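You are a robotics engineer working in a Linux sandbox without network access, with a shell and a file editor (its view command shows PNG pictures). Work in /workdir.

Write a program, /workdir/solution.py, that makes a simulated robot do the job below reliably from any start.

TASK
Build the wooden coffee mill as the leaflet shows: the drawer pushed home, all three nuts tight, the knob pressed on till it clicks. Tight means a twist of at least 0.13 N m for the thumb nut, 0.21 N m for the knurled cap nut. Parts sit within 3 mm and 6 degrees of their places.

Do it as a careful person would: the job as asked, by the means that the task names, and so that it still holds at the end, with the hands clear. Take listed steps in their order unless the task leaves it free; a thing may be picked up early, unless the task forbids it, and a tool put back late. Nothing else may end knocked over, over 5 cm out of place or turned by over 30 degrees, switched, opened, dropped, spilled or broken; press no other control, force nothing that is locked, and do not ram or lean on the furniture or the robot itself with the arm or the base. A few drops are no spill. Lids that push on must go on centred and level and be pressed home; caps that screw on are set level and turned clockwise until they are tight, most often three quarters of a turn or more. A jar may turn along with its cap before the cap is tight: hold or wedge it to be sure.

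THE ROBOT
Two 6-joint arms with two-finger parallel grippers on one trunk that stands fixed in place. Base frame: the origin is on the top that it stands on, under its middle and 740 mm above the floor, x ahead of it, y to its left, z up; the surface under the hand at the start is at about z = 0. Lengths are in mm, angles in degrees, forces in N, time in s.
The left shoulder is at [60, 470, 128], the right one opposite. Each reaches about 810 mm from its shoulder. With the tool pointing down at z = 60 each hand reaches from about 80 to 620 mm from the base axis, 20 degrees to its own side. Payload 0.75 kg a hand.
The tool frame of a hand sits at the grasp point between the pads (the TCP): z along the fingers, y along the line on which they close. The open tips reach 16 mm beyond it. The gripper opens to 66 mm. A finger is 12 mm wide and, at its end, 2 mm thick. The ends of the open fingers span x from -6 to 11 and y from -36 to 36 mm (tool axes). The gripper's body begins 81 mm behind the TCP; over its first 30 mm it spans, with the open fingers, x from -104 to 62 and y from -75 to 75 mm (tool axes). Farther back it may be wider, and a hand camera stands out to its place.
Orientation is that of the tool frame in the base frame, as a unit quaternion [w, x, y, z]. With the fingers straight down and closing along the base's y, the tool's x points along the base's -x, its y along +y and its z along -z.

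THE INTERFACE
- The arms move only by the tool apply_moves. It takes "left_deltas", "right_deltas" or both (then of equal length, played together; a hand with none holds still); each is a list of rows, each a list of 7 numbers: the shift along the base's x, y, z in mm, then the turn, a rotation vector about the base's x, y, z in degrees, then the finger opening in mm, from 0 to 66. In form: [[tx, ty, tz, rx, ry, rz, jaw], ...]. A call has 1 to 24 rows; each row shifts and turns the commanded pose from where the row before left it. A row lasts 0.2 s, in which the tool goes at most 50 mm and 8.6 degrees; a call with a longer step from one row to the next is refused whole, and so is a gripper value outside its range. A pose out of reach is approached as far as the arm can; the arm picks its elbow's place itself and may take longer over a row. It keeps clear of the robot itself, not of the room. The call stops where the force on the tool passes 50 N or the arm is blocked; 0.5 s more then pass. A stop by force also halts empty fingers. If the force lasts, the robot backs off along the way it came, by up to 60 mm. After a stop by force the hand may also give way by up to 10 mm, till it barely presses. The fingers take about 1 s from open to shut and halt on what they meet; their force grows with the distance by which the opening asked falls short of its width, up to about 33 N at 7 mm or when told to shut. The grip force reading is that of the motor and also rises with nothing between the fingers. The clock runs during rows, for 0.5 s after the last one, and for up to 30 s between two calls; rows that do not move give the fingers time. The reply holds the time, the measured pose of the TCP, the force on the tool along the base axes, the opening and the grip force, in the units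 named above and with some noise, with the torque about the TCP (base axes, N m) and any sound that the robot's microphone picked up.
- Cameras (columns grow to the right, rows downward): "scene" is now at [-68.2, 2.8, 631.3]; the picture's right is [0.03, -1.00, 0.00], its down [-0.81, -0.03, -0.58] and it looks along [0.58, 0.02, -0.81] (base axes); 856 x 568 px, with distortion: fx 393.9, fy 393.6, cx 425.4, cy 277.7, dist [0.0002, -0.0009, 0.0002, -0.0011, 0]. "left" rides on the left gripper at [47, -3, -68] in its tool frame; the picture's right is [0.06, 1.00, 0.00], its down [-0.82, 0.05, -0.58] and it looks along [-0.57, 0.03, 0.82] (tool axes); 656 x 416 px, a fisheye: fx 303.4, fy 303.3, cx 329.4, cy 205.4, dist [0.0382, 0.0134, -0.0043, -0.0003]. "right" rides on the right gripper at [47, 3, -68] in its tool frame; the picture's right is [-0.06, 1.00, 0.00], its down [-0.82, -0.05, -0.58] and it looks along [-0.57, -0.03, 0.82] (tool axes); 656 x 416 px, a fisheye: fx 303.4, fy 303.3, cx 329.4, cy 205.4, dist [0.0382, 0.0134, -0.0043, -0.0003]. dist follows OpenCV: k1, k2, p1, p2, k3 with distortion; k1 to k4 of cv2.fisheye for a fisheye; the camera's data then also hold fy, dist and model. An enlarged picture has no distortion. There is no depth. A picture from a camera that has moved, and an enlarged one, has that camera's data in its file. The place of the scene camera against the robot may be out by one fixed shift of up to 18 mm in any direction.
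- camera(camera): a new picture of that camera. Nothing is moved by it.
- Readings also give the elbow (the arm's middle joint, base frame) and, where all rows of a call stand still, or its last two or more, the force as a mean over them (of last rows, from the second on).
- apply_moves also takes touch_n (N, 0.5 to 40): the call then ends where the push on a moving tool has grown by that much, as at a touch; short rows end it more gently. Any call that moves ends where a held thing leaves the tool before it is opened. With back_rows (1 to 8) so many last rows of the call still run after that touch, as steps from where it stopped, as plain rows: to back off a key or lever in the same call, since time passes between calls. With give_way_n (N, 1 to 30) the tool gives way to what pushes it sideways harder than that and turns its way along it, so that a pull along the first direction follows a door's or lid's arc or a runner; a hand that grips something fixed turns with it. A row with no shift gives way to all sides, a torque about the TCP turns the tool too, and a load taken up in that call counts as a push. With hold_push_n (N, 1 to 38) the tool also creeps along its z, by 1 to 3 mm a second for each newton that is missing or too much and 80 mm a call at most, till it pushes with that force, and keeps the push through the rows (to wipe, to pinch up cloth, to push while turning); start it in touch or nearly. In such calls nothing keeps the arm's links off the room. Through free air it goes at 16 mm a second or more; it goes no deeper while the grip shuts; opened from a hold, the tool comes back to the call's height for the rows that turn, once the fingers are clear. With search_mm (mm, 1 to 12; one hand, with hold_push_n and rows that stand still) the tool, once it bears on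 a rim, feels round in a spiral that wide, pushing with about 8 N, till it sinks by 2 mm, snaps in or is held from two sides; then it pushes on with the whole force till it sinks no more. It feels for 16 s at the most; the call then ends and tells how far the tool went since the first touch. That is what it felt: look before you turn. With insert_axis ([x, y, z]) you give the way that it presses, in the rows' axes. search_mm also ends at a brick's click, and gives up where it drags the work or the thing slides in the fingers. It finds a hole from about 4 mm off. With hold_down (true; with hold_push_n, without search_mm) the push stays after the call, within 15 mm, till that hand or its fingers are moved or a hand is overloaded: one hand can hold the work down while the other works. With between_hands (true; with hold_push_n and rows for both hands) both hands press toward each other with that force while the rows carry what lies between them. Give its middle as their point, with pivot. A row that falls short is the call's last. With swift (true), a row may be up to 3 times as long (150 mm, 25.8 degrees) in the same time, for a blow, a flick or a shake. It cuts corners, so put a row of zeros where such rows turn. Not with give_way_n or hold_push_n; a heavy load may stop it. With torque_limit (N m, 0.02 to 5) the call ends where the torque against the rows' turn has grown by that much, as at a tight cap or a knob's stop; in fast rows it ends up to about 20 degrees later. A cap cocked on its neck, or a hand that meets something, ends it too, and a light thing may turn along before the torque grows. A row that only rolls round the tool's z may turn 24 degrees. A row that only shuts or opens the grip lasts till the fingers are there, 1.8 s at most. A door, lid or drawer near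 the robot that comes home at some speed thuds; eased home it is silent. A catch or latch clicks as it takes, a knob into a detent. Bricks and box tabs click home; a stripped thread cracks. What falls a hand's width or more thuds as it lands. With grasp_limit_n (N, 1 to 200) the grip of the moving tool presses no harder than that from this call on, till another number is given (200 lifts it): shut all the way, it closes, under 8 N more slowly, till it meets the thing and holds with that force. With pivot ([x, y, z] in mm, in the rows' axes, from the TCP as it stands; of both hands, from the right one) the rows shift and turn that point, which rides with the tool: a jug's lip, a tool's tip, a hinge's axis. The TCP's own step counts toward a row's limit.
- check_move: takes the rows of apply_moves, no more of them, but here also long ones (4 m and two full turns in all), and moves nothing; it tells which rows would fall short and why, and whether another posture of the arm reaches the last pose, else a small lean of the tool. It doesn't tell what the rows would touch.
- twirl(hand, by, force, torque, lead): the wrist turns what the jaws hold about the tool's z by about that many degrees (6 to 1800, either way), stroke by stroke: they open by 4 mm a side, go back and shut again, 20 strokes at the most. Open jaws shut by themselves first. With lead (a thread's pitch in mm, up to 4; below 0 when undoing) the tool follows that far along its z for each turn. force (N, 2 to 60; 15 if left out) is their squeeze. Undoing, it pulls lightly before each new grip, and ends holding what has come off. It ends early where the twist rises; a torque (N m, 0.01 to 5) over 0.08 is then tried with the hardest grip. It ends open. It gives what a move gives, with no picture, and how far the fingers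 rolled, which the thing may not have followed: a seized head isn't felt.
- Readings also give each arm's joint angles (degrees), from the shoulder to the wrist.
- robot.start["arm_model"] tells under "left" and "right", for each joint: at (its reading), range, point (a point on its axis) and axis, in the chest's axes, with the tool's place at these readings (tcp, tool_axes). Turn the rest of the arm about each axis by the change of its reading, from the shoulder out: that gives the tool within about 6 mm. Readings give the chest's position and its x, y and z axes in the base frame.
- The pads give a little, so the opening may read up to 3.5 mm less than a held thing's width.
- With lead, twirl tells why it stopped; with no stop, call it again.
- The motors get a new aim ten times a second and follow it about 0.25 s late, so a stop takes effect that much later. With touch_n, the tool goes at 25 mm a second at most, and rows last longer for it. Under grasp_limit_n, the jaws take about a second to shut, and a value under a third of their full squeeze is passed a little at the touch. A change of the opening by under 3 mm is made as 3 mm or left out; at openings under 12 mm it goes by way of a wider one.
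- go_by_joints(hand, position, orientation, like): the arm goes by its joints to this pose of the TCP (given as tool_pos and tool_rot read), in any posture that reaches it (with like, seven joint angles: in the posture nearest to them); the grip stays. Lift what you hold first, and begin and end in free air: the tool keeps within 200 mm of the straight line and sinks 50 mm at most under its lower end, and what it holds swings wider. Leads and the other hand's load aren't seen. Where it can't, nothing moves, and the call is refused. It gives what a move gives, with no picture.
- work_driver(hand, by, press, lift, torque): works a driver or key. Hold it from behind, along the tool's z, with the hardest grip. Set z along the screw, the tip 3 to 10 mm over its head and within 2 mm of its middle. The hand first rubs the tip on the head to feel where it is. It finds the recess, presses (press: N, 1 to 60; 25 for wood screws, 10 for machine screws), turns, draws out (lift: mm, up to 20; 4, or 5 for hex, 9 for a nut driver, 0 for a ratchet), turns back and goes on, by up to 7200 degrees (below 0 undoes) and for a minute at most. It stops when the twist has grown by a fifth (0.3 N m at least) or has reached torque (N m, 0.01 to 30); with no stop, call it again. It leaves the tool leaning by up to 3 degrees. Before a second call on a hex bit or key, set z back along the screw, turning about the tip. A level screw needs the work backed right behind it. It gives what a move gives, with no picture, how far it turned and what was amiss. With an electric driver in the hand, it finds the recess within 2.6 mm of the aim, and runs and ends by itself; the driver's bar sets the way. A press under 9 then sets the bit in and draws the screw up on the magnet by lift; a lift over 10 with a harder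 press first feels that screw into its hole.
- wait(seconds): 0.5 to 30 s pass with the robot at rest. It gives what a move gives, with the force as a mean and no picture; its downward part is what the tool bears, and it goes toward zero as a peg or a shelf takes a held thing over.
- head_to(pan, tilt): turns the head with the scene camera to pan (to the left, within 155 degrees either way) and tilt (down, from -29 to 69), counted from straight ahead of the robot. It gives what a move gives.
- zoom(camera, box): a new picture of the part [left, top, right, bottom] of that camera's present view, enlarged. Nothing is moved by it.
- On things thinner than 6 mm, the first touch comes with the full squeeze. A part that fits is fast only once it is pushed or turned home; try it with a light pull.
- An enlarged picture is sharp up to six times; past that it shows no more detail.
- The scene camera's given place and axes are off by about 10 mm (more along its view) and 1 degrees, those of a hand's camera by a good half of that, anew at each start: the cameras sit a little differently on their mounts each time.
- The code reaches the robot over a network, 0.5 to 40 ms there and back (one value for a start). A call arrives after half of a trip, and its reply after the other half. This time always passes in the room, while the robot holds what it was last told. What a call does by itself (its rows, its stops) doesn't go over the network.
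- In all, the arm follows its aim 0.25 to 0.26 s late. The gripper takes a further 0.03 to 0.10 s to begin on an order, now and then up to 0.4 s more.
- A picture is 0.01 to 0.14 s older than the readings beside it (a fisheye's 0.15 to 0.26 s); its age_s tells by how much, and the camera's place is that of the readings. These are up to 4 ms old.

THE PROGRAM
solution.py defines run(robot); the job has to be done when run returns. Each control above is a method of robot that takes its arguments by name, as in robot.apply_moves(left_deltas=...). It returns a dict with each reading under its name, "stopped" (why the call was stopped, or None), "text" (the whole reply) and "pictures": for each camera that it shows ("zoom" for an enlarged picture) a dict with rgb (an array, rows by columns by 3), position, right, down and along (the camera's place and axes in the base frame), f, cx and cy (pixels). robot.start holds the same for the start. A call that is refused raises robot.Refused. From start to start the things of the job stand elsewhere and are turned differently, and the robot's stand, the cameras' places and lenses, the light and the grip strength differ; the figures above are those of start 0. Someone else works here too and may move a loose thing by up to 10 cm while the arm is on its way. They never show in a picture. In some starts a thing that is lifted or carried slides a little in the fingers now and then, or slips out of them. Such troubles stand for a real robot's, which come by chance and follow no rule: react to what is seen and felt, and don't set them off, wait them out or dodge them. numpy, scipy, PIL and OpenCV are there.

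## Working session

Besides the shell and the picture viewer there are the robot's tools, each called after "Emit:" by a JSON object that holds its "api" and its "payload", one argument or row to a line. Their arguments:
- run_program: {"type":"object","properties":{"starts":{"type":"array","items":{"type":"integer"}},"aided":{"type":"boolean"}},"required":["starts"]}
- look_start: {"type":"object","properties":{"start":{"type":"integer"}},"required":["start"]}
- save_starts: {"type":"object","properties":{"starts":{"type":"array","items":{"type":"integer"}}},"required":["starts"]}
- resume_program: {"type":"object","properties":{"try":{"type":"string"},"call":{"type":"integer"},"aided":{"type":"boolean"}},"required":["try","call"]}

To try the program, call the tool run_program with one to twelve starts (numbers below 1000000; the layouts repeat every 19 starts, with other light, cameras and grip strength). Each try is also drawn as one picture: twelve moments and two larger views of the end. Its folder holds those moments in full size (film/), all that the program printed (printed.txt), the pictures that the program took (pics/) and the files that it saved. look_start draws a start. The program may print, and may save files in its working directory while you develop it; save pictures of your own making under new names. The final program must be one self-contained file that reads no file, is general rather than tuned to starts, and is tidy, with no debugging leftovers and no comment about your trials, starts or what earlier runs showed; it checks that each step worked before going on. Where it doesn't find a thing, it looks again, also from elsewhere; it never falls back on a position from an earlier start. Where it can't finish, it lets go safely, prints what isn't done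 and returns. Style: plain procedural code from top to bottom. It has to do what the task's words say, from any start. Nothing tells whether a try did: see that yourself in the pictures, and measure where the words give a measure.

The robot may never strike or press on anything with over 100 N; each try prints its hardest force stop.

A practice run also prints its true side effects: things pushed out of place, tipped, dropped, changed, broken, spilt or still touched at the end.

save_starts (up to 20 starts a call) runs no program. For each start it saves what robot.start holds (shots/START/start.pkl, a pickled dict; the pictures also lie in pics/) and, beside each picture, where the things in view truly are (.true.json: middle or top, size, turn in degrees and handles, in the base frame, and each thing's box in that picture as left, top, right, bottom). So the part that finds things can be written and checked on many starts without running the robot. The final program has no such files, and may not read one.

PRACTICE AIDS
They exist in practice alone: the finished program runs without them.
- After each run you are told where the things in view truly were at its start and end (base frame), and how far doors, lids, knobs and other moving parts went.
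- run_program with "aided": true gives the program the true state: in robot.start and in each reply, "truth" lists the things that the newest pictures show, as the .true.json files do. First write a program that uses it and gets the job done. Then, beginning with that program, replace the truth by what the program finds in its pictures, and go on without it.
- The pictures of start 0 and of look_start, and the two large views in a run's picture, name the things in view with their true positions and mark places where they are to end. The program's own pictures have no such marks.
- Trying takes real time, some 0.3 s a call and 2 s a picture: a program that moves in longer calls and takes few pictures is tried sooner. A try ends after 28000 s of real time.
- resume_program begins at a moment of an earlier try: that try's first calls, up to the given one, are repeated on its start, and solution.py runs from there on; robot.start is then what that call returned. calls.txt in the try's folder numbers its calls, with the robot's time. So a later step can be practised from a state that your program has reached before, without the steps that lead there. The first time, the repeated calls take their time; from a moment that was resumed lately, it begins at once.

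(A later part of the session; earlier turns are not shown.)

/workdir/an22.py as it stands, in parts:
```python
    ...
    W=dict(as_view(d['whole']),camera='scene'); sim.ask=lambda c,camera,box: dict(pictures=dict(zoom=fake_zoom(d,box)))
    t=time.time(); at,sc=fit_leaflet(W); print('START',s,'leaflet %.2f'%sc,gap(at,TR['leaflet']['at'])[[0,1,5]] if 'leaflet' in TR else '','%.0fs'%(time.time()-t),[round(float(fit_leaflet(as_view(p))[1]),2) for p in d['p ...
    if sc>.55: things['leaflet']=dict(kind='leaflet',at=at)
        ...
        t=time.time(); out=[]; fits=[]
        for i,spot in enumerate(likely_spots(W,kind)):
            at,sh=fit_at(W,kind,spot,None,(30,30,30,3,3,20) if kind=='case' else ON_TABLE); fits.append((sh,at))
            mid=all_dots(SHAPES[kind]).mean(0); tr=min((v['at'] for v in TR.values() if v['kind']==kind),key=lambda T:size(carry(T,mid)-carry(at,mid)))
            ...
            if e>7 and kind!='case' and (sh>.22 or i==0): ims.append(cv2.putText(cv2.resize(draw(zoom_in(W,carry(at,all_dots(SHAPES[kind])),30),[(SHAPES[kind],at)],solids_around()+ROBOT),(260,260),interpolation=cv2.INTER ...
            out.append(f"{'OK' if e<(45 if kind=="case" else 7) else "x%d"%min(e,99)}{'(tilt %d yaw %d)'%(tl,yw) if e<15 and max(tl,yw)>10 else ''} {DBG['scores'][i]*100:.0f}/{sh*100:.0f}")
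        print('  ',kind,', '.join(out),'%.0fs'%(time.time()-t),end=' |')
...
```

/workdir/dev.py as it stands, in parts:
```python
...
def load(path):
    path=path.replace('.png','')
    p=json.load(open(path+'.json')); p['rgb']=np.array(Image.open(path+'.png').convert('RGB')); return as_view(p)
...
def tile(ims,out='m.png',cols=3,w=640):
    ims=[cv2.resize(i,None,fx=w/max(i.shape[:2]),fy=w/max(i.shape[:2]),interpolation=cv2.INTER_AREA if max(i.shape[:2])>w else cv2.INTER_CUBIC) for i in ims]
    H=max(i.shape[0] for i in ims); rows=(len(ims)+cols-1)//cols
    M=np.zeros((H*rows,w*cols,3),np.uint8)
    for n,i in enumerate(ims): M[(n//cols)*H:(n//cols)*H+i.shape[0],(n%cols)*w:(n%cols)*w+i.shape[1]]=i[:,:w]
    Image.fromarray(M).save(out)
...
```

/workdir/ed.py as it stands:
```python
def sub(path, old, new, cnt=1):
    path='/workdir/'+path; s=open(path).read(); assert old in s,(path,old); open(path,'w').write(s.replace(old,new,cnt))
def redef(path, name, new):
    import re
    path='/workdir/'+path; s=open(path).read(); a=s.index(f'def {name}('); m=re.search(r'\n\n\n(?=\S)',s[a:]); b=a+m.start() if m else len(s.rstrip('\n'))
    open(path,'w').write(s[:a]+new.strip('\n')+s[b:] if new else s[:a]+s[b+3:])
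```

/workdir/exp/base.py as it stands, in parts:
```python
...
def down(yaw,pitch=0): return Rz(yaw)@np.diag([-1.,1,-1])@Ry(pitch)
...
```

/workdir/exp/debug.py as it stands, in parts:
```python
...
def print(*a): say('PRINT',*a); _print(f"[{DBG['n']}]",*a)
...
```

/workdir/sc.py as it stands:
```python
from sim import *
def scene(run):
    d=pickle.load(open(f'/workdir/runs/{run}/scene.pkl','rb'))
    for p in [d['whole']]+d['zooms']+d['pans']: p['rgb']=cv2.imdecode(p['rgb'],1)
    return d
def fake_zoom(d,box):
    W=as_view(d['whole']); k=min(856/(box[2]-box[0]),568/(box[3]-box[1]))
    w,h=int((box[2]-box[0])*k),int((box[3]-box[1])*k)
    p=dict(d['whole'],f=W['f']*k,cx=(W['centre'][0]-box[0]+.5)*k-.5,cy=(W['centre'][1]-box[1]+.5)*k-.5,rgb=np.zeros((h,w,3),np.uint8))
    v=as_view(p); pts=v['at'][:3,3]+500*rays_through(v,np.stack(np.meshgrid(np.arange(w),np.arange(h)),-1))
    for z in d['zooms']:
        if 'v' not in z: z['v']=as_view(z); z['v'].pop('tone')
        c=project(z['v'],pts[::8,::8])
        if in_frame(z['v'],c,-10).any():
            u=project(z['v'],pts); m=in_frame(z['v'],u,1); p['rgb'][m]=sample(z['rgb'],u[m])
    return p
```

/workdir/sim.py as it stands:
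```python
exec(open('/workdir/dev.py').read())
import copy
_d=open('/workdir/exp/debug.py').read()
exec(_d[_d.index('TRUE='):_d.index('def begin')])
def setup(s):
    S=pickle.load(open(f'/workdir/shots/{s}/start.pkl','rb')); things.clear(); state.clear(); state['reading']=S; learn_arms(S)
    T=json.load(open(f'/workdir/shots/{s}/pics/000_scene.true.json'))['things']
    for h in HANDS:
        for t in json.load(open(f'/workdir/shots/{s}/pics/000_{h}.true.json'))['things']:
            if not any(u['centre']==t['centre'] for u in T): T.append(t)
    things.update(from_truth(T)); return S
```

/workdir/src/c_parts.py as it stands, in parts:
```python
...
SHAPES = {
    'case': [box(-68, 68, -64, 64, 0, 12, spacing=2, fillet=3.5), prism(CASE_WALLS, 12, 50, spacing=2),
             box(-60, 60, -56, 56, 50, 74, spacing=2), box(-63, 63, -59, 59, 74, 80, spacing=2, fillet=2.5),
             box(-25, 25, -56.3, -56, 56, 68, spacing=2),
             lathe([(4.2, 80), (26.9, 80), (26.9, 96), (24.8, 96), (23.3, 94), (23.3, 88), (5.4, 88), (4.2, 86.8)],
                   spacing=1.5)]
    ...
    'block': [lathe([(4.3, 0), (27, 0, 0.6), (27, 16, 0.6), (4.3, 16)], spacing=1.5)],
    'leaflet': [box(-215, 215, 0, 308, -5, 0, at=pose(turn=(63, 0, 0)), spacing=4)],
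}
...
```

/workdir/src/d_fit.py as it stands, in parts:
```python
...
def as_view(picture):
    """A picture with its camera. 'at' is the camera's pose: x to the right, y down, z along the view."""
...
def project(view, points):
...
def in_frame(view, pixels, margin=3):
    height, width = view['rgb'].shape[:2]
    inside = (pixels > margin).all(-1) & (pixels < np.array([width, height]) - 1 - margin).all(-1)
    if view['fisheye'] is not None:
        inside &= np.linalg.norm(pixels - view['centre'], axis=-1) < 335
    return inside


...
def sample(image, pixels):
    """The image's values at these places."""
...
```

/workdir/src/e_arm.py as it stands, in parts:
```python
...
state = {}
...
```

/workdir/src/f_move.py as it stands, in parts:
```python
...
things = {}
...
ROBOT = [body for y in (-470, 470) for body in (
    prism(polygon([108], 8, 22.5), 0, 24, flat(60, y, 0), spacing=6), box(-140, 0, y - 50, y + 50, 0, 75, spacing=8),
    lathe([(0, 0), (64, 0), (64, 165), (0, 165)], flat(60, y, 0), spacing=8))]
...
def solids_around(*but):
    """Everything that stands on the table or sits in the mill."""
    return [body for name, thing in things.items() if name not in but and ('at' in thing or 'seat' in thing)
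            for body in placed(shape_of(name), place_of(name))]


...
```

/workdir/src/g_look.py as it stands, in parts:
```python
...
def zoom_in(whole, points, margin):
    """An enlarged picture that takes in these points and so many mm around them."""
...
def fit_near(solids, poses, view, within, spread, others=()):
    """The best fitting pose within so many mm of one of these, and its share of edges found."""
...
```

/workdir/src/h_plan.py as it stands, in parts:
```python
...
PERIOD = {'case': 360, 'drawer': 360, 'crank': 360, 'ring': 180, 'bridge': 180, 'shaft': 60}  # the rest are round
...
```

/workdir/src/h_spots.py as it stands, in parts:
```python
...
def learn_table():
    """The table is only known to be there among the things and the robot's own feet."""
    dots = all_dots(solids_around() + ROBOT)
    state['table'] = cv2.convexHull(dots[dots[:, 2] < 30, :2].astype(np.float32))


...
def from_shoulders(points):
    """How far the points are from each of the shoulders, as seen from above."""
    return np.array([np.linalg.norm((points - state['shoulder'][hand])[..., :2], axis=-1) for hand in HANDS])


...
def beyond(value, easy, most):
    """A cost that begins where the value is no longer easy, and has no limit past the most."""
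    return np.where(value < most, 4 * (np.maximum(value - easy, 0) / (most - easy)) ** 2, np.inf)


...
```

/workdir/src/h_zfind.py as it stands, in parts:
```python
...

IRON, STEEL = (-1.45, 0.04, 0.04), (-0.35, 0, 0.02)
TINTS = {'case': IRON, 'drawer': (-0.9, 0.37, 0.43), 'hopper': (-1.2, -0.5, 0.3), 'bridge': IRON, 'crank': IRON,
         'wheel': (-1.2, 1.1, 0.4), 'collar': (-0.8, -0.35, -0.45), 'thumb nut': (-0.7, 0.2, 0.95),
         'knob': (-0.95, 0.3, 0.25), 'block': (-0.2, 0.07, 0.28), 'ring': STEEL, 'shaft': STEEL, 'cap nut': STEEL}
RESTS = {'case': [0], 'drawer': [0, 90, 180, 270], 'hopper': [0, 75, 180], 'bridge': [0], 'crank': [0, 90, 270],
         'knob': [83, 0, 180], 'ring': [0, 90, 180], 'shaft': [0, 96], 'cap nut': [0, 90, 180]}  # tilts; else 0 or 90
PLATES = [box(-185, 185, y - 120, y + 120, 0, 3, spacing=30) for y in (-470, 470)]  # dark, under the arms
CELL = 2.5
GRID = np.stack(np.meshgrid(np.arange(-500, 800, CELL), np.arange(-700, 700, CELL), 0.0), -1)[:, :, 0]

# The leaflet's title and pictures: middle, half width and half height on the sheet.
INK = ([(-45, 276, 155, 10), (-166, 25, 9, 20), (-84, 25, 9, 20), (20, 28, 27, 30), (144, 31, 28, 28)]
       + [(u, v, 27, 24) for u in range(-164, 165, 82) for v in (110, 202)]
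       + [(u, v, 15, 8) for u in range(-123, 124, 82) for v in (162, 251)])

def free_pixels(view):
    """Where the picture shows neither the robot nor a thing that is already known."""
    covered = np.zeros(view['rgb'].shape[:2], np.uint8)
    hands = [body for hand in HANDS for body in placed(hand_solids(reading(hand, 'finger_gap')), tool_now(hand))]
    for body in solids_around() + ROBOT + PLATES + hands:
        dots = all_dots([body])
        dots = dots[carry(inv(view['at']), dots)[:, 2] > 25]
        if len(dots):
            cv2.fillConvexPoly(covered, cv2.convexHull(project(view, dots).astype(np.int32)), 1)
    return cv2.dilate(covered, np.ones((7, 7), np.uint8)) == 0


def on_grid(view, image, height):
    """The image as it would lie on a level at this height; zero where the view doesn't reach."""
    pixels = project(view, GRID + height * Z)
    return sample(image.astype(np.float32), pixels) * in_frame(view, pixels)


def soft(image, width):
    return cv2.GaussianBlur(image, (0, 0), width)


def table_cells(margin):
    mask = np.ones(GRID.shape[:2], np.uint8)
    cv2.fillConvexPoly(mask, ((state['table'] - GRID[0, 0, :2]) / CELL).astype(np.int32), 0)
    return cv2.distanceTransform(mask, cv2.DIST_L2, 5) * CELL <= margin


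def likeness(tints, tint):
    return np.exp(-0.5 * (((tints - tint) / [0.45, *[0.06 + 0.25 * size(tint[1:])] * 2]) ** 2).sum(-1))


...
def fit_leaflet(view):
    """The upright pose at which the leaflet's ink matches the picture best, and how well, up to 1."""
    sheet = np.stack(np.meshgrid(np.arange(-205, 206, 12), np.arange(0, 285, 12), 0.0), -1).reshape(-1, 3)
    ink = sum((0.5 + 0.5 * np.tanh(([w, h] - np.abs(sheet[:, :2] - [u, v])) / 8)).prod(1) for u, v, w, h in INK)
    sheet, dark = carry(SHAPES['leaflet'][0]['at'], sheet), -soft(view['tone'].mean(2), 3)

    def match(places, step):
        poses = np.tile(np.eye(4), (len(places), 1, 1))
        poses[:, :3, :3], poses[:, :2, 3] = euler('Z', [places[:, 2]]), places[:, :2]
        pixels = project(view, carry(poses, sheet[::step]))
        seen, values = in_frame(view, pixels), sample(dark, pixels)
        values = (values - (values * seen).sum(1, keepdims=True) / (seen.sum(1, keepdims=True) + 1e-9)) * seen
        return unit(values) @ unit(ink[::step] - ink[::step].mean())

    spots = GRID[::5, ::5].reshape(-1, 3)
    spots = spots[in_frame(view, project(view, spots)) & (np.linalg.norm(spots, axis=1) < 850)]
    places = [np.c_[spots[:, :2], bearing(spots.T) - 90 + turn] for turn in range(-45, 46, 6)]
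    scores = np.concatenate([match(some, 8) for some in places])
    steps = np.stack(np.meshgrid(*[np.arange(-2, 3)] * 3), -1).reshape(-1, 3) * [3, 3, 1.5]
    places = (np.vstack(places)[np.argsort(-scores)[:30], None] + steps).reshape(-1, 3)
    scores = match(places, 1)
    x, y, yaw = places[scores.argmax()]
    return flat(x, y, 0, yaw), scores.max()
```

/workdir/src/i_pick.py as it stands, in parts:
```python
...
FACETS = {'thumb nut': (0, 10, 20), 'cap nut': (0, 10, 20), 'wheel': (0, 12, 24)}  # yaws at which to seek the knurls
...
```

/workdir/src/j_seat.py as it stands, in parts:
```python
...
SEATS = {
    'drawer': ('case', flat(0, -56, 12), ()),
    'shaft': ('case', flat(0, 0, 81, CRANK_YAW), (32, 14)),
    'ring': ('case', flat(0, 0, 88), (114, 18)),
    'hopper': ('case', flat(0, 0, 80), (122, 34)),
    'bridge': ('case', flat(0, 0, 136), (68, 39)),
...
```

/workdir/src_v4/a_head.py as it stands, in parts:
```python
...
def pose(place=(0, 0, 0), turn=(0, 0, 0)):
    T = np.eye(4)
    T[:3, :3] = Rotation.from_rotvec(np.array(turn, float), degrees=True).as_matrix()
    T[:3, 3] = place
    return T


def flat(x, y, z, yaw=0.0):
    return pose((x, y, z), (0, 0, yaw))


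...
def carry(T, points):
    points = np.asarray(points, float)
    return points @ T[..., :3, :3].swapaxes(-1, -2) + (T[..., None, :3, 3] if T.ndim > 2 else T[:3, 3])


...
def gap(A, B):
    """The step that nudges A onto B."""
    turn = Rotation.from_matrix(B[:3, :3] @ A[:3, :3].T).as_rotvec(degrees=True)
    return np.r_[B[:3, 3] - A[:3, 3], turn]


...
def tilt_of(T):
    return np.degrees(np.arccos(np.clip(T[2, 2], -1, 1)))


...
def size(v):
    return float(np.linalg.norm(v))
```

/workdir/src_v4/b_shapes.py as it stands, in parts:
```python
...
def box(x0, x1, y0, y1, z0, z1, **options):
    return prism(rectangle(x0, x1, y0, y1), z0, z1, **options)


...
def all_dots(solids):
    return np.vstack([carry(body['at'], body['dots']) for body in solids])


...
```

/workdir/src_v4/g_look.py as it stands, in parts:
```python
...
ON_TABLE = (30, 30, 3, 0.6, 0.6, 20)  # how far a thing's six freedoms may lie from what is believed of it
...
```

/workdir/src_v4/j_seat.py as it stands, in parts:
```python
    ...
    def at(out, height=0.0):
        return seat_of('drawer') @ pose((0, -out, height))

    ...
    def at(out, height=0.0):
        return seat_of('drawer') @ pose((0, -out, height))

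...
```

View /workdir/m.png

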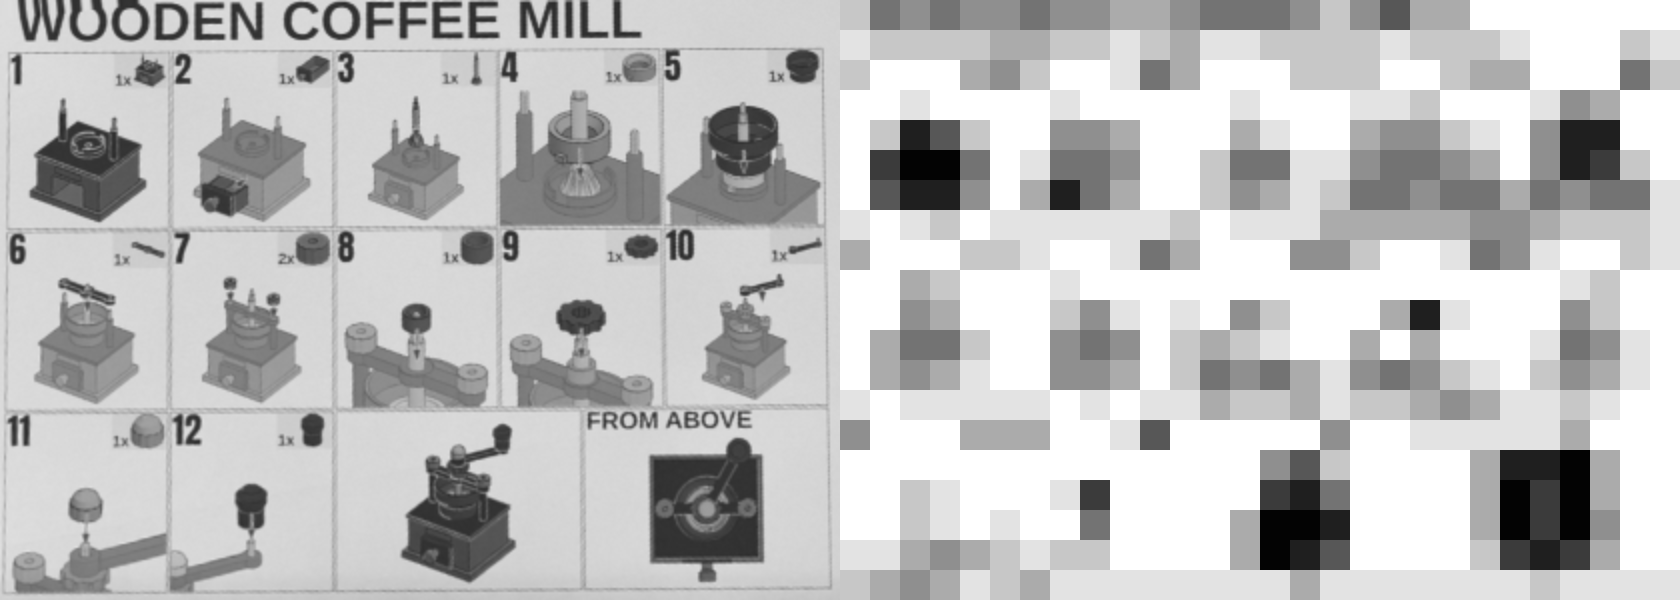

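```bash
cd /workdir && python3 - <<'E'
from ed import *
p='src/h_zfind.py'
s=open(p).read()
a=s.index("# The leaflet's title"); b=s.index("def free_pixels")
ink='''0445445443345554246330000000 1222233221231122221222100021 2000342001530002220023300052 0010000100000100011200014300
0286200443000310034421048800 0799501554002551145543048720 0688403853002431255455354551 1012011111120111333334432221
3000221001530004420015410021 0032000100000000000000001200 0043000241010420003810004200 0355200454023210030300015410
0343100443025453145421024310 1011111010113223122343112100 4000333001600000400111113000 0000000000000046200003889300
0021000170000078500003979300 0021010050000399800003979400 1134321220000398600002787300 2343123111111113111111121111'''
s=s[:a]+'# How dark the leaflet is, from 0 to 9, in squares of 15 mm: twenty rows from its top down.\nINK = """\n'+ink+'\n"""\n\n\n'+s[b:]
open(p,'w').write(s)
sub(p,'''    sheet = np.stack(np.meshgrid(np.arange(-205, 206, 12), np.arange(0, 285, 12), 0.0), -1).reshape(-1, 3)
    ink = sum((0.5 + 0.5 * np.tanh(([w, h] - np.abs(sheet[:, :2] - [u, v])) / 8)).prod(1) for u, v, w, h in INK)
''','''    sheet = np.stack(np.meshgrid(np.arange(-202.5, 203, 15), np.arange(284.5, -1, -15), 0.0), -1).reshape(-1, 3)
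    ink = np.array([float(digit) for digit in INK if digit.isdigit()])
''')
sub(p,'match(some, 8)','match(some, 5)')
sub('src/c_parts.py',"box(-215, 215, 0, 308, -5, 0,","box(-222, 222, -10, 312, -5, 0,")
E
cat > an26.py <<'E'
from sc import *
import sim
for s in map(int,sys.argv[1:]):
    d=scene(f'029_start{s}'); setup(s); TR=copy.deepcopy(things); things.clear(); learn_table()
    out=[]
    for p in [d['whole']]+d['pans']:
        t=time.time(); at,sc=fit_leaflet(as_view(p)); out.append('%.2f'%sc+(str(gap(at,TR['leaflet']['at'])[[0,1,5]].round()) if 'leaflet' in TR and sc>.5 else ''))
    print(s,*out,'%.1fs'%(time.time()-t),TR['leaflet']['at'][:2,3] if 'leaflet' in TR else at[:2,3])
E
(python3 an26.py 0 1 2 3 4 > o1.txt &  python3 an26.py 5 6 7 8 9 > o2.txt; wait); cat o1.txt o2.txt
```

```text
0 0.87[ 5. 16. -1.] 0.29 0.62[42. 10. -0.] 0.32 0.30 0.7s [589.32 -87.3 ]
1 0.81[ 29. -20.  -2.] 0.21 0.71[ 20. -17.  -0.] 0.27 0.28 0.7s [ 473.49 -197.83]
2 0.93[-18.   8.   2.] 0.23 0.57[-31.   1.  -0.] 0.49 0.29 0.7s [600.23   7.76]
3 0.80 0.24 0.36 0.43 0.29 0.8s [-319.   368.5]
4 0.87[ 2. -5.  2.] 0.20 0.32 0.30 0.34 0.5s [586.75  47.63]
5 0.97[-9. 12. -1.] 0.25 0.82[ 7.  9. -0.] 0.27 0.34 0.7s [ 512.96 -119.49]
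6 0.83[ 19. -13.   3.] 0.22 0.34 0.36 0.24 0.6s [538.03  71.92]
7 0.86[-4. -1. -1.] 0.28 0.66[ 3. -4. -2.] 0.31 0.35 0.6s [568.32 -94.88]
8 0.32 0.26 0.27 0.71 0.82 0.8s [-247.  206.]
9 0.81[ 24. -10.   2.] 0.22 0.41 0.42 0.28 1.1s [536.22  37.  ]
```

```bash
cd /workdir && cat > an27.py <<'E'
from sc import *
d=scene('029_start'+sys.argv[1]); tile([p['rgb'] for p in [d['whole']]+d['pans'][1:]],cols=2,w=800)
print([(t['name'],t['centre']) for t in d['truth']])
E
python3 an27.py 8
```

```text
[('mill case', [10.0, 131.0, 75.0]), ('burr shaft', [-101.0, 74.0, 53.0]), ('ring burr', [-127.0, 152.0, 7.0]), ('mill hopper', [146.0, -295.0, 22.0]), ('bearing bridge', [36.0, -80.0, 2.0]), ('nylon collar', [226.0, 407.0, 4.0]), ('notched wheel', [104.0, 28.0, 2.0]), ('mill crank', [-63.0, 314.0, 10.0]), ('mill drawer', [179.0, 284.0, 17.0]), ('thumb nut', [229.0, 45.0, 4.0]), ('thumb nut', [185.0, -141.0, 4.0]), ('crank knob', [124.0, 181.0, 11.0])]
```

View /workdir/m.png

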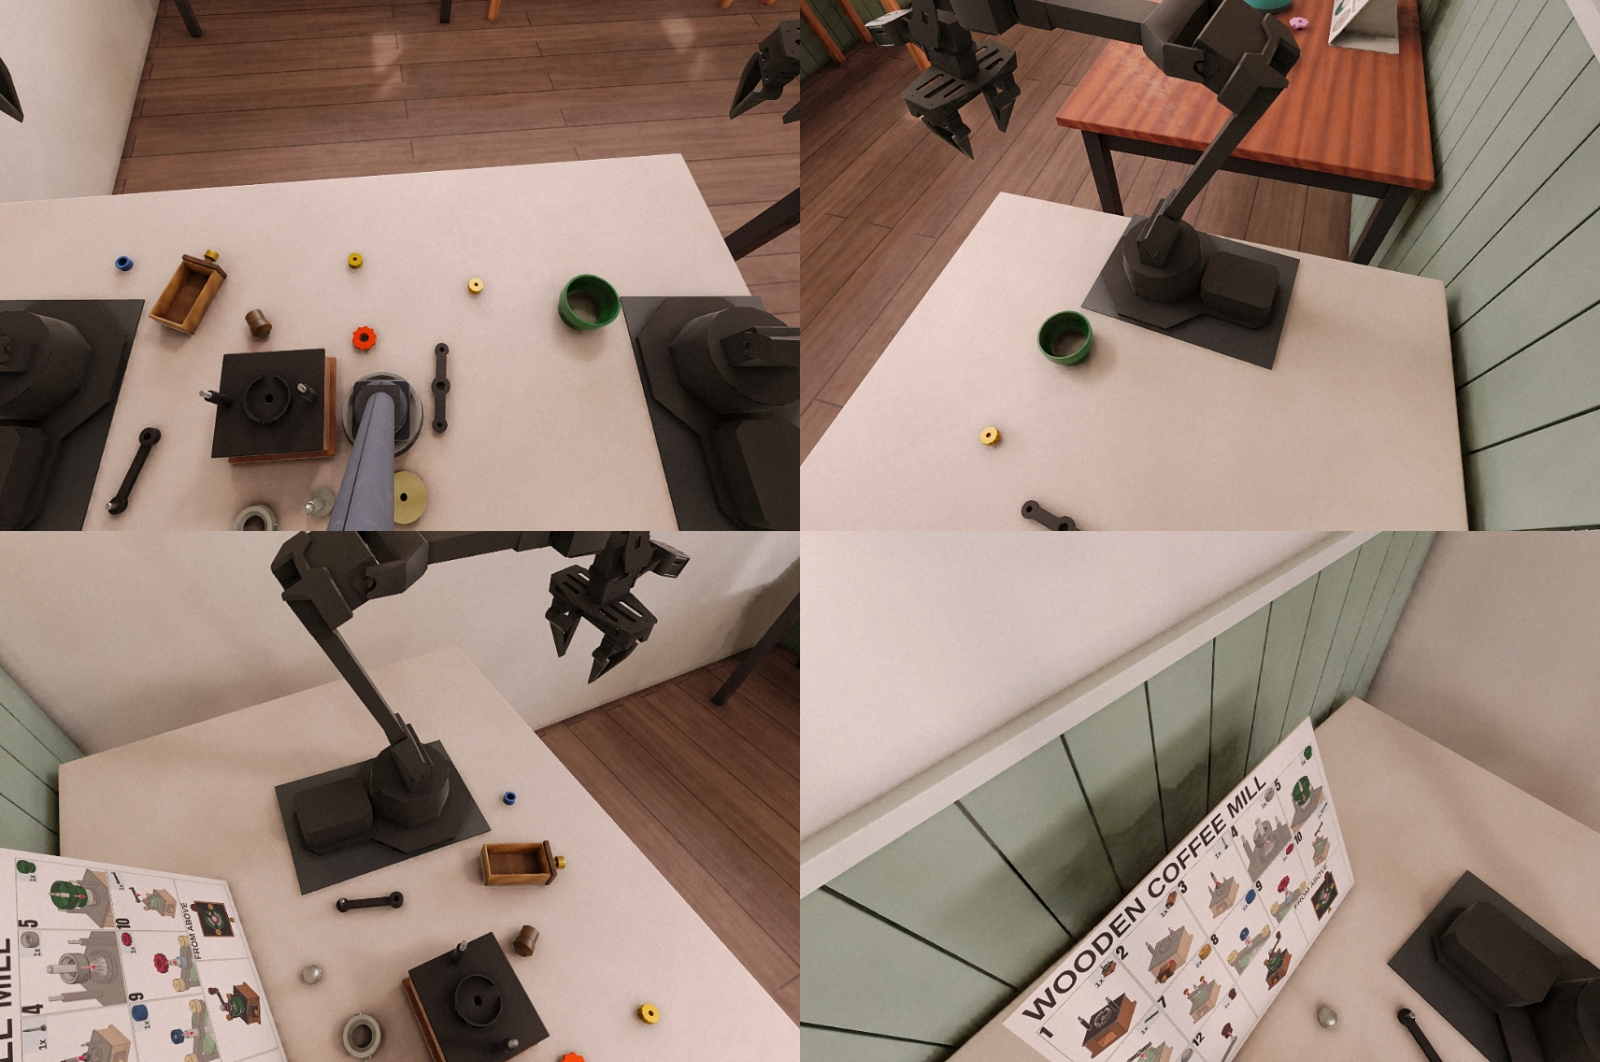

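```bash
cd /workdir && python3 - <<'E'
from ed import *
p='src/h_zfind.py'
redef(p,'table_cells','''
def cells_in(outline):
    mask = np.zeros(GRID.shape[:2], np.uint8)
    return cv2.fillConvexPoly(mask, cv2.convexHull(((outline - GRID[0, 0, :2]) / CELL).astype(np.int32)), 1) > 0
''')
redef(p,'likely_spots','''
def chart(view):
    """What a view shows of the table: its free pixels, their tints and slopes, and the cells that lie on the table."""
    free = free_pixels(view)
    bare = (on_grid(view, free, 0) > 0.9) & cells_in(state['table'])
    if bare.sum() < 300:
        return None
    logs = np.log(view['rgb'].astype(np.float32) + 12)
    red, green, blue = np.moveaxis(logs - np.median(sample(logs, project(view, GRID[bare])), 0), -1, 0)
    tints = np.dstack([(red + green + blue) / 3, red - green, green - blue])
    slopes = np.array([cv2.Sobel(soft(logs, 1.0), cv2.CV_32F, dx, 1 - dx) / 8 for dx in (1, 0)])
    slopes /= np.sqrt((slopes ** 2).sum((0, 3)) + 0.05 ** 2)[..., None]
    patches = ndimage.label(on_grid(view, likeness(tints, BARE) * ((slopes ** 2).sum((0, 3)) < 0.3), 0) > 0.3)[0]
    top = bare | np.isin(patches, patches[bare & (patches > 0)])
    return free, tints, slopes, cells_in(GRID[top, :2])


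def likely_spots(view, kind):
    """Places where the view shows a patch of this kind's tint and size, with edges all round and table beyond."""
    charted, dots = chart(view), all_dots(SHAPES[kind])
    if charted is None:
        return []
    free, tints, slopes, top = charted
    height, width = dots[:, 2].max() / 2, np.ptp(dots, axis=0)[:2].max() / 3 / CELL
    xx, yy, xy = (soft(on_grid(view, (slopes[i] * slopes[j]).sum(-1) * free, height), width)
                  for i, j in ((0, 0), (1, 1), (0, 1)))
    table, seen = (soft(on_grid(view, image * free, height), 2 * width + 6) for image in (likeness(tints, BARE), 1))
    score = soft(on_grid(view, likeness(tints, TINTS[kind]) * free, height), width) * (table / (seen + 0.05)) ** 2
    score *= np.sqrt(np.abs(xx + yy - 0.9 * np.hypot(xx - yy, 2 * xy))) * (0.15 + 0.85 * top)
    score *= from_shoulders(GRID).min(0) < 740
    peaks = (score == ndimage.maximum_filter(score, int(2 * width) + 9)) & (score > max(0.004, 0.2 * score.max()))
    return sorted(zip(score[peaks], GRID[peaks]), key=lambda peak: -peak[0])[:4]
''')
redef(p,'rests','''
def rests(kind, spot, tilt):
    """The poses in which a thing of this kind rests at this tilt, with its middle over the spot."""
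    T = pose(turn=tilt * (X if kind == 'crank' else -Y))
    dots = carry(T, all_dots(SHAPES[kind]))
    low, high = dots.min(0), dots.max(0)
    yaws = FACETS.get(kind, [0])
    if tilt % 180 or kind in PERIOD:
        yaws = np.arange(0, 360 if tilt % 180 else PERIOD[kind], np.clip(800 / size((high - low)[:2]), 5, 20))
    return [flat(*spot[:2], -low[2], yaw) @ pose((low + high) * [-0.5, -0.5, 0]) @ T for yaw in yaws]
''')
redef(p,'fit_at','''
def fit_at(view, kind, spot, spread=ON_TABLE):
    """Enlarges the view on a spot and fits a thing of this kind there. Returns how sure that is, and the pose."""
    dots, free = all_dots(SHAPES[kind]), free_pixels(view).astype(np.float32)
    length = np.ptp(dots, axis=0).max()
    within, fits = 8 + 0.3 * length, []
    ways = [rests(kind, spot, tilt) for tilt in RESTS.get(kind, [0, 90])]
    close = zoom_in(view, carry(np.concatenate(ways), dots[::10]).reshape(-1, 3), within + 5)
    for poses in ways:
        at, share = fit_near(SHAPES[kind], poses, close, within, spread, solids_around() + ROBOT)
        pixels = project(view, carry(at, dots))
        fits.append((share * (0.7 if fits else 1) * min(1.0, (sample(free, pixels) * in_frame(view, pixels)).mean() / 0.7), at))
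        if fits[-1][0] > SURE:
            break
    return max(fits, key=lambda fit: fit[0])
''')
sub(p,"IRON, STEEL = (-1.45, 0.04, 0.04), (-0.35, 0, 0.02)","BARE, IRON, STEEL = (-0.1, 0, 0), (-1.45, 0.04, 0.04), (-0.35, 0, 0.02)")
sub(p,"CELL = 2.5","SURE = 0.33  # the share of a thing's edges that leaves no doubt\nCELL = 2.5")
s=open('an22.py').read()
s=s.replace("for i,spot in enumerate(likely_spots(W,kind)):","for i,(sco,spot) in enumerate(likely_spots(W,kind)):").replace("at,sh=fit_at(W,kind,spot,None,","sh,at=fit_at(W,kind,spot,").replace("DBG['scores'][i]*100:.0f","sco*100:.1f")
s=s.replace(",[round(float(fit_leaflet(as_view(p))[1]),2) for p in d['pans']] if s in(0,8) else '')",")")
open('an22.py','w').write(s)
E
(python3 an22.py 0 1 2 3 4 > o1.txt 2>&1 &  python3 an22.py 5 6 7 8 9 > o2.txt 2>&1; wait); cat o1.txt o2.txt
```

```text
START 0 leaflet 0.87 [ 4.82 15.7  -0.84] 2s
   case OK 3.2/40, x99 1.0/11, x99 0.7/4 10s |   drawer OK 2.6/48, x99 0.8/7 8s |   hopper OK 3.4/48 1s |   bridge OK 1.4/64, x99 1.2/14, x99 1.0/16, x99 0.6/4 4s |   crank x99 1.5/20, OK 1.3/58, x99 0.9/10 9s |   wheel OK 11.7/33 1s |   collar OK 13.5/52 1s |   thumb nut OK 9.0/51 1s |   thumb nut OK 1.7/43, x99 0.4/13 2s |   knob OK 9.3/41, x99 2.3/12 2s |   block OK 5.7/27, x99 3.0/16, x99 2.8/14, x99 1.9/3 4s |   ring x99 18.0/18, OK(tilt 0 yaw 16) 15.6/50, x99 6.8/2, x99 6.6/2 8s |   shaft OK 22.4/38, OK 15.7/37, x99 8.4/2, x99 8.2/3 6s |   cap nut x99 8.7/3, x99 8.6/1, x99 8.6/4, x99 7.6/4 7s |
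START 1 leaflet 0.81 [ 29.49 -19.83  -1.75] 2s
   case OK 6.4/43 3s |   drawer OK 5.4/54, x99 2.0/25, x99 1.4/11 15s |   hopper OK 7.6/52 1s |   bridge OK 2.5/46, x99 2.2/16, x99 1.9/5, x99 1.5/13 4s |   crank OK 2.9/58, x99 2.8/10, x99 1.8/22 10s |   wheel OK 11.4/34 1s |   collar OK 20.0/53 1s |   thumb nut OK 22.1/51, OK 21.6/49 1s |   thumb nut OK 21.6/49 1s |   knob OK 13.7/37, x99 4.1/12, x99 2.9/9, x99 2.9/7 5s |   block OK 16.2/29, x99 7.0/14, x99 5.5/6, x99 4.5/5 4s |   ring x99 36.0/4, x99 31.5/13, OK(tilt 0 yaw 81) 31.3/45, x99 12.4/4 8s |   shaft x99 42.0/3, OK 39.5/36, x99 16.6/2, x62 14.6/4 8s |   cap nut OK(tilt 179 yaw 0) 44.1/19, x99 17.5/1, x99 16.8/3, x99 15.7/9 7s |
START 2 leaflet 0.93 [-18.27   7.76   2.5 ] 2s
   case OK 12.2/38 4s |   drawer OK 7.5/46, x99 1.8/5 8s |   hopper OK 10.2/53 1s |   bridge OK 3.0/58, x99 2.2/14, x99 1.3/9, x99 0.9/9 4s |   crank OK 2.9/47, x99 1.8/15, x99 1.1/20, x99 1.0/24 12s |   wheel OK 5.9/16, x99 1.5/8 3s |   collar OK 19.1/45 1s |   thumb nut OK 24.7/43, OK 23.0/44 1s |   thumb nut OK 24.7/43 1s |   knob OK 25.6/39, x99 9.1/12, x99 6.4/8 3s |   block OK 18.4/25, x99 5.4/8, x99 5.3/6, x99 4.3/26 3s |   ring OK 31.9/41, x99 30.2/5, x99 29.7/10, x99 17.8/38 7s |   shaft x99 37.6/7, OK 35.8/26, x99 18.3/16, x99 17.1/19 9s |   cap nut OK 39.4/19, x99 18.4/16, x99 17.4/27, x99 17.2/21 7s |
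START 3 leaflet 0.80  2s
   case OK 9.0/44, x99 3.9/10, x99 2.1/7, x99 1.9/6 11s |   drawer OK 6.1/50, x99 1.6/5 7s |   hopper OK 6.6/54 1s |   bridge OK 3.1/50, x99 2.5/14, x99 2.3/9, x99 0.9/14 4s |   crank x99 3.2/6, OK 2.9/61, x99 1.1/8, x99 1.0/18 12s |   wheel OK 9.6/33, x99 2.6/6 3s |   collar OK 18.2/56 1s |   thumb nut OK 18.9/53, OK 17.4/53 1s |   thumb nut OK 17.4/53 1s |   knob OK 18.1/41, x99 3.8/13 2s |   block OK 17.3/23, x99 4.9/5, x99 4.5/16, x99 4.2/21 4s |   ring x99 23.2/4, OK 22.6/44, x99 16.7/28, x99 16.0/28 7s |   shaft x99 23.3/4, x99 19.2/11, OK 17.2/32, OK 17.1/32 8s |   cap nut OK 20.9/11, x99 15.8/1, x99 15.6/3, x99 15.5/3 6s |
START 4 leaflet 0.87 [ 2.25 -5.37  1.64] 2s
   case OK 11.4/42 3s |   drawer OK 10.4/58 2s |   hopper OK 7.4/46 1s |   bridge x99 3.2/14, OK 2.5/49, x99 1.4/8 3s |   crank OK 4.0/57, x99 2.0/11 5s |   wheel OK 17.1/33 1s |   collar OK 14.1/20 1s |   thumb nut OK 23.3/49, OK 19.1/41 1s |   thumb nut OK 19.1/41 1s |   knob OK 19.6/29 1s |   block OK 13.5/21, x99 6.1/14, x99 5.6/10, x99 5.4/4 4s |   ring x99 42.3/3, x99 39.1/11, OK(tilt 0 yaw 49) 32.2/38, x99 24.9/16 8s |   shaft x99 49.3/3, OK 46.1/30, OK 34.6/29, x99 23.9/2 9s |   cap nut x8 47.6/10, x99 24.4/11, x99 21.1/3, x99 19.4/4 6s |
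START 5 leaflet 0.97 [-9.04 11.51 -1.11] 2s
   case OK 10.2/39, x99 3.0/5 7s |   drawer OK 7.1/44, x99 4.2/16, x99 1.6/29 15s |   hopper OK 7.2/47 1s |   bridge OK 2.3/56, x99 2.3/15, x99 2.0/14, x99 1.8/7 4s |   crank x99 2.7/22, x99 2.6/6, OK 2.5/47, x99 0.6/6 13s |   wheel OK 18.9/31 1s |   collar OK 24.4/43 1s |   thumb nut OK 13.8/48, x99 4.9/16, OK 3.5/15 3s |   thumb nut x99 4.9/16, OK 3.5/15, x82 1.5/7 4s |   knob x99 12.1/9, OK 11.5/38, OK 11.0/38, x99 7.8/10 5s |   block OK 13.9/22, x99 6.5/14, x99 6.1/6, x99 4.3/19 4s |   ring x99 35.4/5, OK(tilt 0 yaw 68) 27.5/41, OK(tilt 0 yaw 63) 26.5/42, x99 21.9/20 6s |   shaft x99 42.2/5, OK 27.9/36, x99 22.9/3, OK 22.8/36 7s |   cap nut OK 41.9/24, x99 24.0/9, x99 20.2/4, x99 16.3/5 7s |
START 6 leaflet 0.83 [ 19.03 -12.58   3.04] 2s
   case OK 8.1/38 3s |   drawer OK 4.6/45, x99 1.5/10 8s |   hopper OK 7.1/54 1s |   bridge OK 2.3/52, x99 2.2/13, x99 1.0/9, x99 0.5/12 4s |   crank OK 2.7/55, x99 1.4/7, x99 0.6/18 9s |   wheel OK 20.4/35 1s |   collar OK 16.1/49 1s |   thumb nut OK 11.2/45, OK 10.1/47 1s |   thumb nut OK 11.2/45 1s |   knob OK 13.1/38, OK 13.0/39 2s |   block OK 10.2/23, x93 4.6/10, x99 3.1/5, x99 2.6/4 4s |   ring OK(tilt 0 yaw 17) 22.3/46, x99 16.0/18, x99 12.9/3, x99 12.2/5 8s |   shaft x99 17.1/4, x99 14.4/16, x99 13.8/4, x99 13.5/4 9s |   cap nut x99 18.5/2, x99 15.0/23, x99 14.6/24, OK 14.2/15 8s |
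START 7 leaflet 0.86 [-3.68 -0.88 -1.13] 2s
   case OK 12.2/45 4s |   drawer OK 7.7/59 2s |   hopper OK 11.3/58 1s |   bridge x99 3.0/16, OK 2.3/54, x99 1.8/5, x99 1.0/17 4s |   crank OK 3.8/58, x99 2.6/6, x99 1.0/23 9s |   wheel OK 14.9/32 1s |   collar OK 19.9/50 1s |   thumb nut OK 18.3/53, OK 16.5/58 1s |   thumb nut OK 18.3/53 1s |   knob OK 14.0/40, x99 5.1/10, x99 3.9/14 3s |   block OK 19.3/24, x99 5.9/5, x99 4.6/25 3s |   ring x99 36.9/5, x99 30.8/24, x99 20.7/20, x99 19.5/23 9s |   shaft x99 44.7/4, OK 35.3/45, OK 21.4/45, x99 14.6/3 6s |   cap nut OK 46.0/27, x99 20.1/27, x99 20.0/28, x99 18.0/11 7s |
START 8 leaflet 0.32  2s
   case OK 5.6/37 3s |   drawer OK 6.2/58, x99 1.7/18 8s |   hopper OK 2.9/48 1s |   bridge OK 1.5/55, x99 1.0/14 2s |   crank OK 1.5/60 2s |   wheel OK 6.2/36, x99 1.3/6 2s |   collar OK 17.6/53 1s |   thumb nut OK 7.1/48, OK 4.3/46, x99 1.9/11 2s |   thumb nut OK 4.3/46, x99 1.9/11, x99 0.9/7 3s |   knob OK 12.4/45, x99 9.1/10, x99 3.5/6 3s |   block OK 4.0/10, x99 3.7/2, x99 3.1/6, x99 2.2/8 4s |   ring x99 13.8/5, x99 12.2/2, x99 11.0/8, x99 8.6/2 9s |   shaft x99 16.8/6, x99 12.3/1, x99 12.0/4, x99 11.4/0 8s |   cap nut x99 19.2/8, x99 14.7/2, x99 13.1/4, x99 12.2/3 6s |
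START 9 leaflet 0.81 [ 23.72 -10.     1.93] 2s
   case OK 4.0/36, x99 3.2/10, x99 1.0/6 8s |   drawer OK 5.1/42, x99 2.0/11 7s |   hopper OK 2.6/45 1s |   bridge OK 1.8/52, x99 1.2/12, x99 0.9/7 3s |   crank OK 1.6/53, x99 1.2/10 5s |   wheel OK 20.1/33 1s |   collar OK 24.7/41 1s |   thumb nut OK 26.4/38, OK 22.6/46 1s |   thumb nut OK 26.4/38 1s |   knob OK 11.0/29, x99 3.4/13 3s |   block OK 7.5/16, x99 6.1/3, x99 5.3/7, x99 5.0/13 3s |   ring x99 36.2/5, OK 19.3/42, x99 18.6/12, x99 11.7/7 8s |   shaft x99 42.7/3, OK 22.9/29, x99 14.3/8, OK 13.2/28 9s |   cap nut x9(tilt 179 yaw 0) 43.1/8, x99 13.9/3, x99 13.5/2, x99 13.1/5 7s |
```

```bash
cd /workdir && python3 - <<'E'
exec(open('dev.py').read())
ims=pickle.load(open('ims0.pkl','rb'))+pickle.load(open('ims5.pkl','rb')); print(len(ims)); tile(ims,cols=8,w=220)
E
```

```text
46
```

View /workdir/m.png

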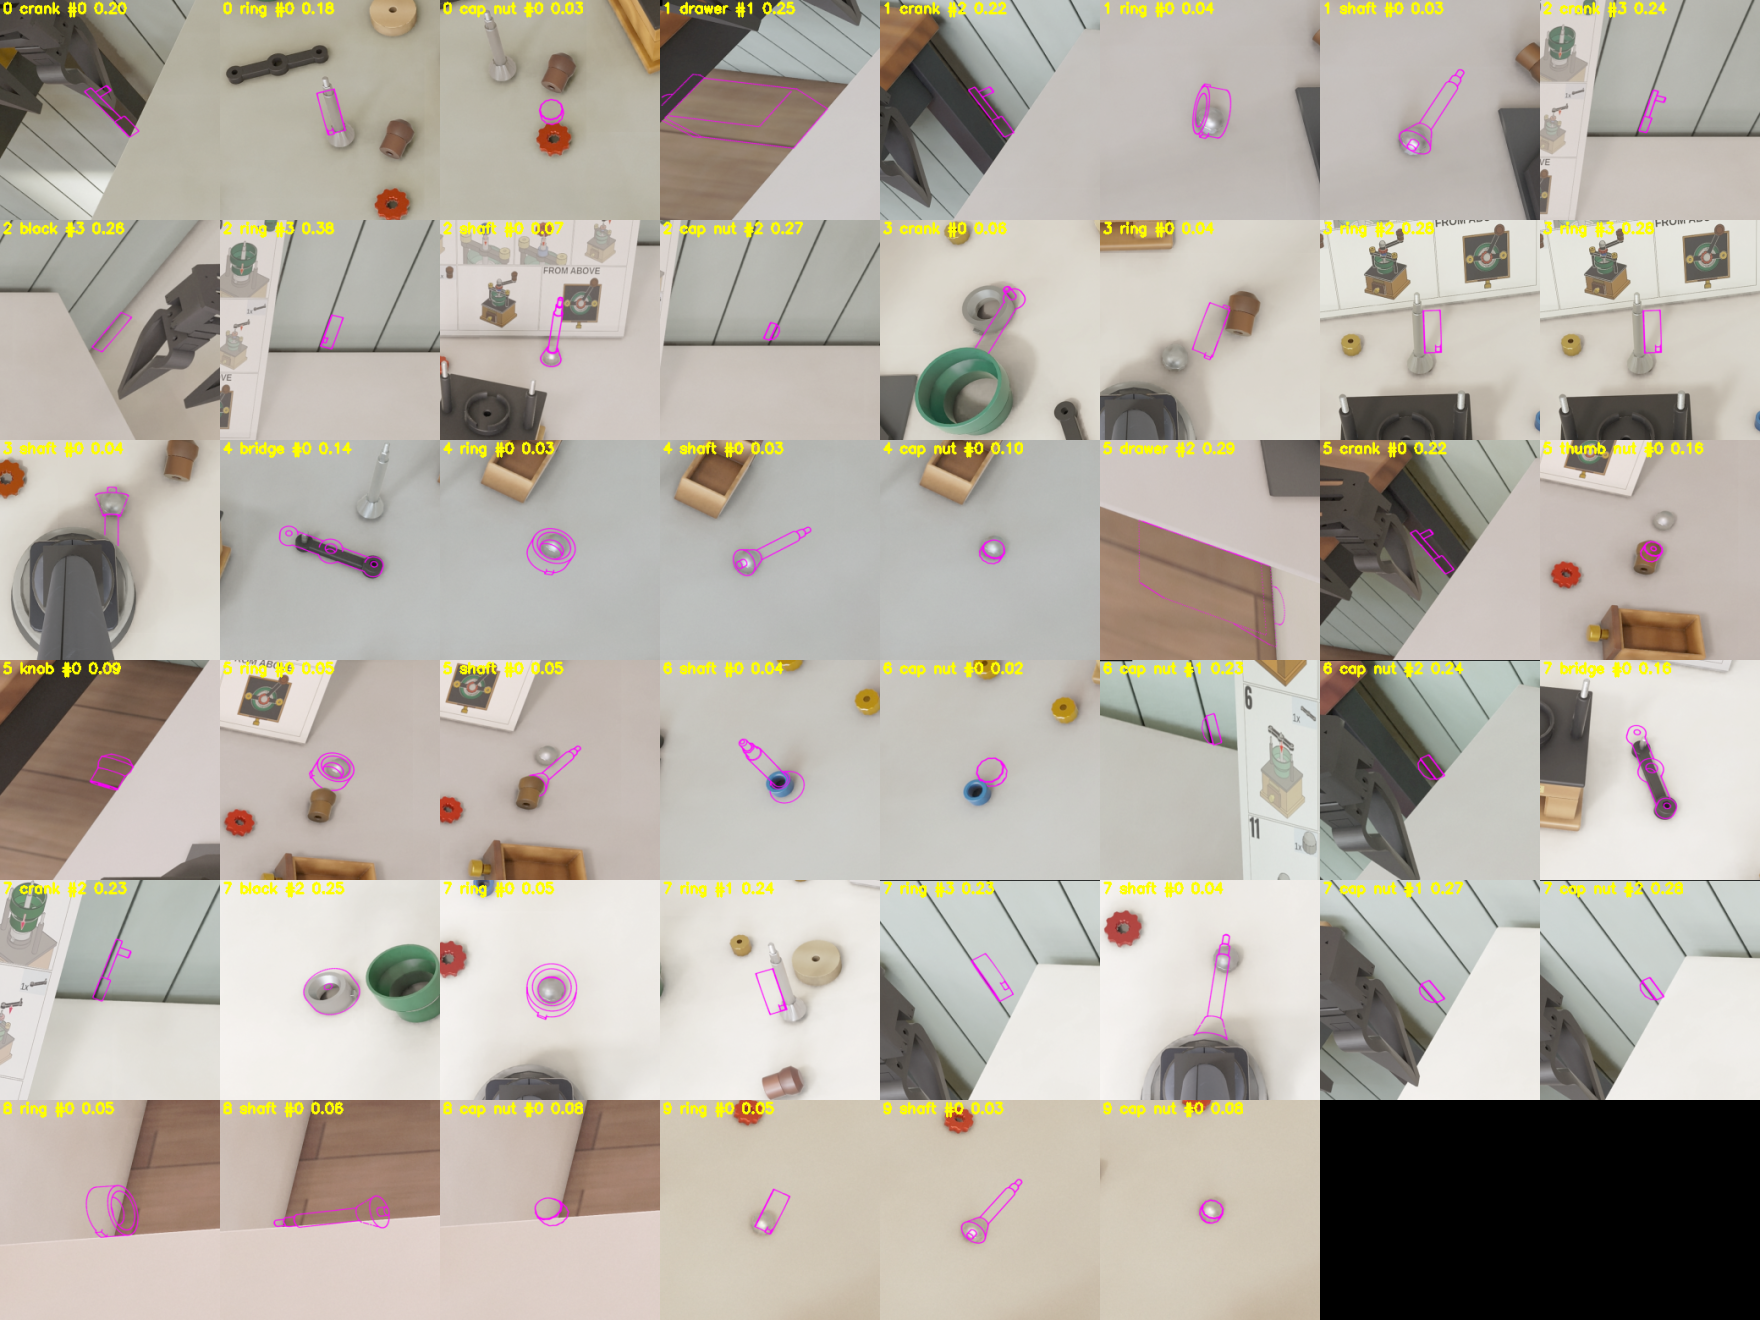

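```bash
cd /workdir && cat > an28.py <<'E'
from sim import *
for s in range(19):
    setup(s); TR=copy.deepcopy(things); things.clear(); things.update({k:TR[k] for k in('case','leaflet') if k in TR}); learn_table()
    d={n:-cv2.pointPolygonTest(state['table'],tuple(map(float,t['at'][:2,3])),True) for n,t in TR.items()}
    f={n:from_shoulders(t['at'][:3,3]).min() for n,t in TR.items() if n!='leaflet'}
    print(s,'leaflet' in TR,[(n,round(d[n])) for n in sorted(d,key=d.get)[-2:]],[(n,round(f[n])) for n in sorted(f,key=f.get)[-1:]],'missing',[n for n in list(SEATS)+['block'] if n not in TR],'tilted',[(n,round(tilt_of(t['at']))) for n,t in TR.items() if tilt_of(t['at'])>5 and n!='knob'])
E
python3 an28.py
```

```text
0 True [('hopper', -5), ('drawer', 15)] [('thumb nut 2', 596)] missing [] tilted []
1 True [('hopper', 93), ('thumb nut 1', 222)] [('thumb nut 1', 536)] missing [] tilted []
2 True [('leaflet', -21), ('hopper', 11)] [('cap nut', 607)] missing [] tilted []
3 False [('thumb nut 1', 106), ('thumb nut 2', 126)] [('shaft', 580)] missing [] tilted []
4 True [('leaflet', -21), ('drawer', 37)] [('thumb nut 1', 585)] missing [] tilted []
5 True [('leaflet', -21), ('bridge', 14)] [('shaft', 549)] missing [] tilted [('block', 90)]
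6 True [('leaflet', -21), ('hopper', 50)] [('shaft', 601)] missing [] tilted []
7 True [('hopper', 43), ('ring', 125)] [('thumb nut 2', 623)] missing [] tilted []
8 False [('collar', 66), ('thumb nut 1', 69)] [('block', 470)] missing [] tilted []
9 True [('ring', 21), ('thumb nut 1', 64)] [('case', 534)] missing [] tilted [('block', 90)]
10 True [('leaflet', -21), ('cap nut', 4)] [('ring', 580)] missing [] tilted [('block', 90)]
11 False [('ring', 243), ('hopper', 283)] [('thumb nut 2', 572)] missing [] tilted [('block', 90)]
12 True [('leaflet', -21), ('drawer', -12)] [('wheel', 578)] missing [] tilted []
13 True [('cap nut', -18), ('drawer', 13)] [('block', 589)] missing [] tilted []
14 True [('leaflet', -21), ('hopper', -16)] [('crank', 449)] missing [] tilted []
15 True [('leaflet', -21), ('thumb nut 2', 105)] [('cap nut', 569)] missing [] tilted []
16 True [('thumb nut 2', 42), ('drawer', 54)] [('case', 519)] missing [] tilted []
17 True [('hopper', -15), ('thumb nut 2', 144)] [('case', 528)] missing [] tilted []
18 True [('knob', 16), ('crank', 48)] [('wheel', 581)] missing [] tilted [('block', 90)]
```

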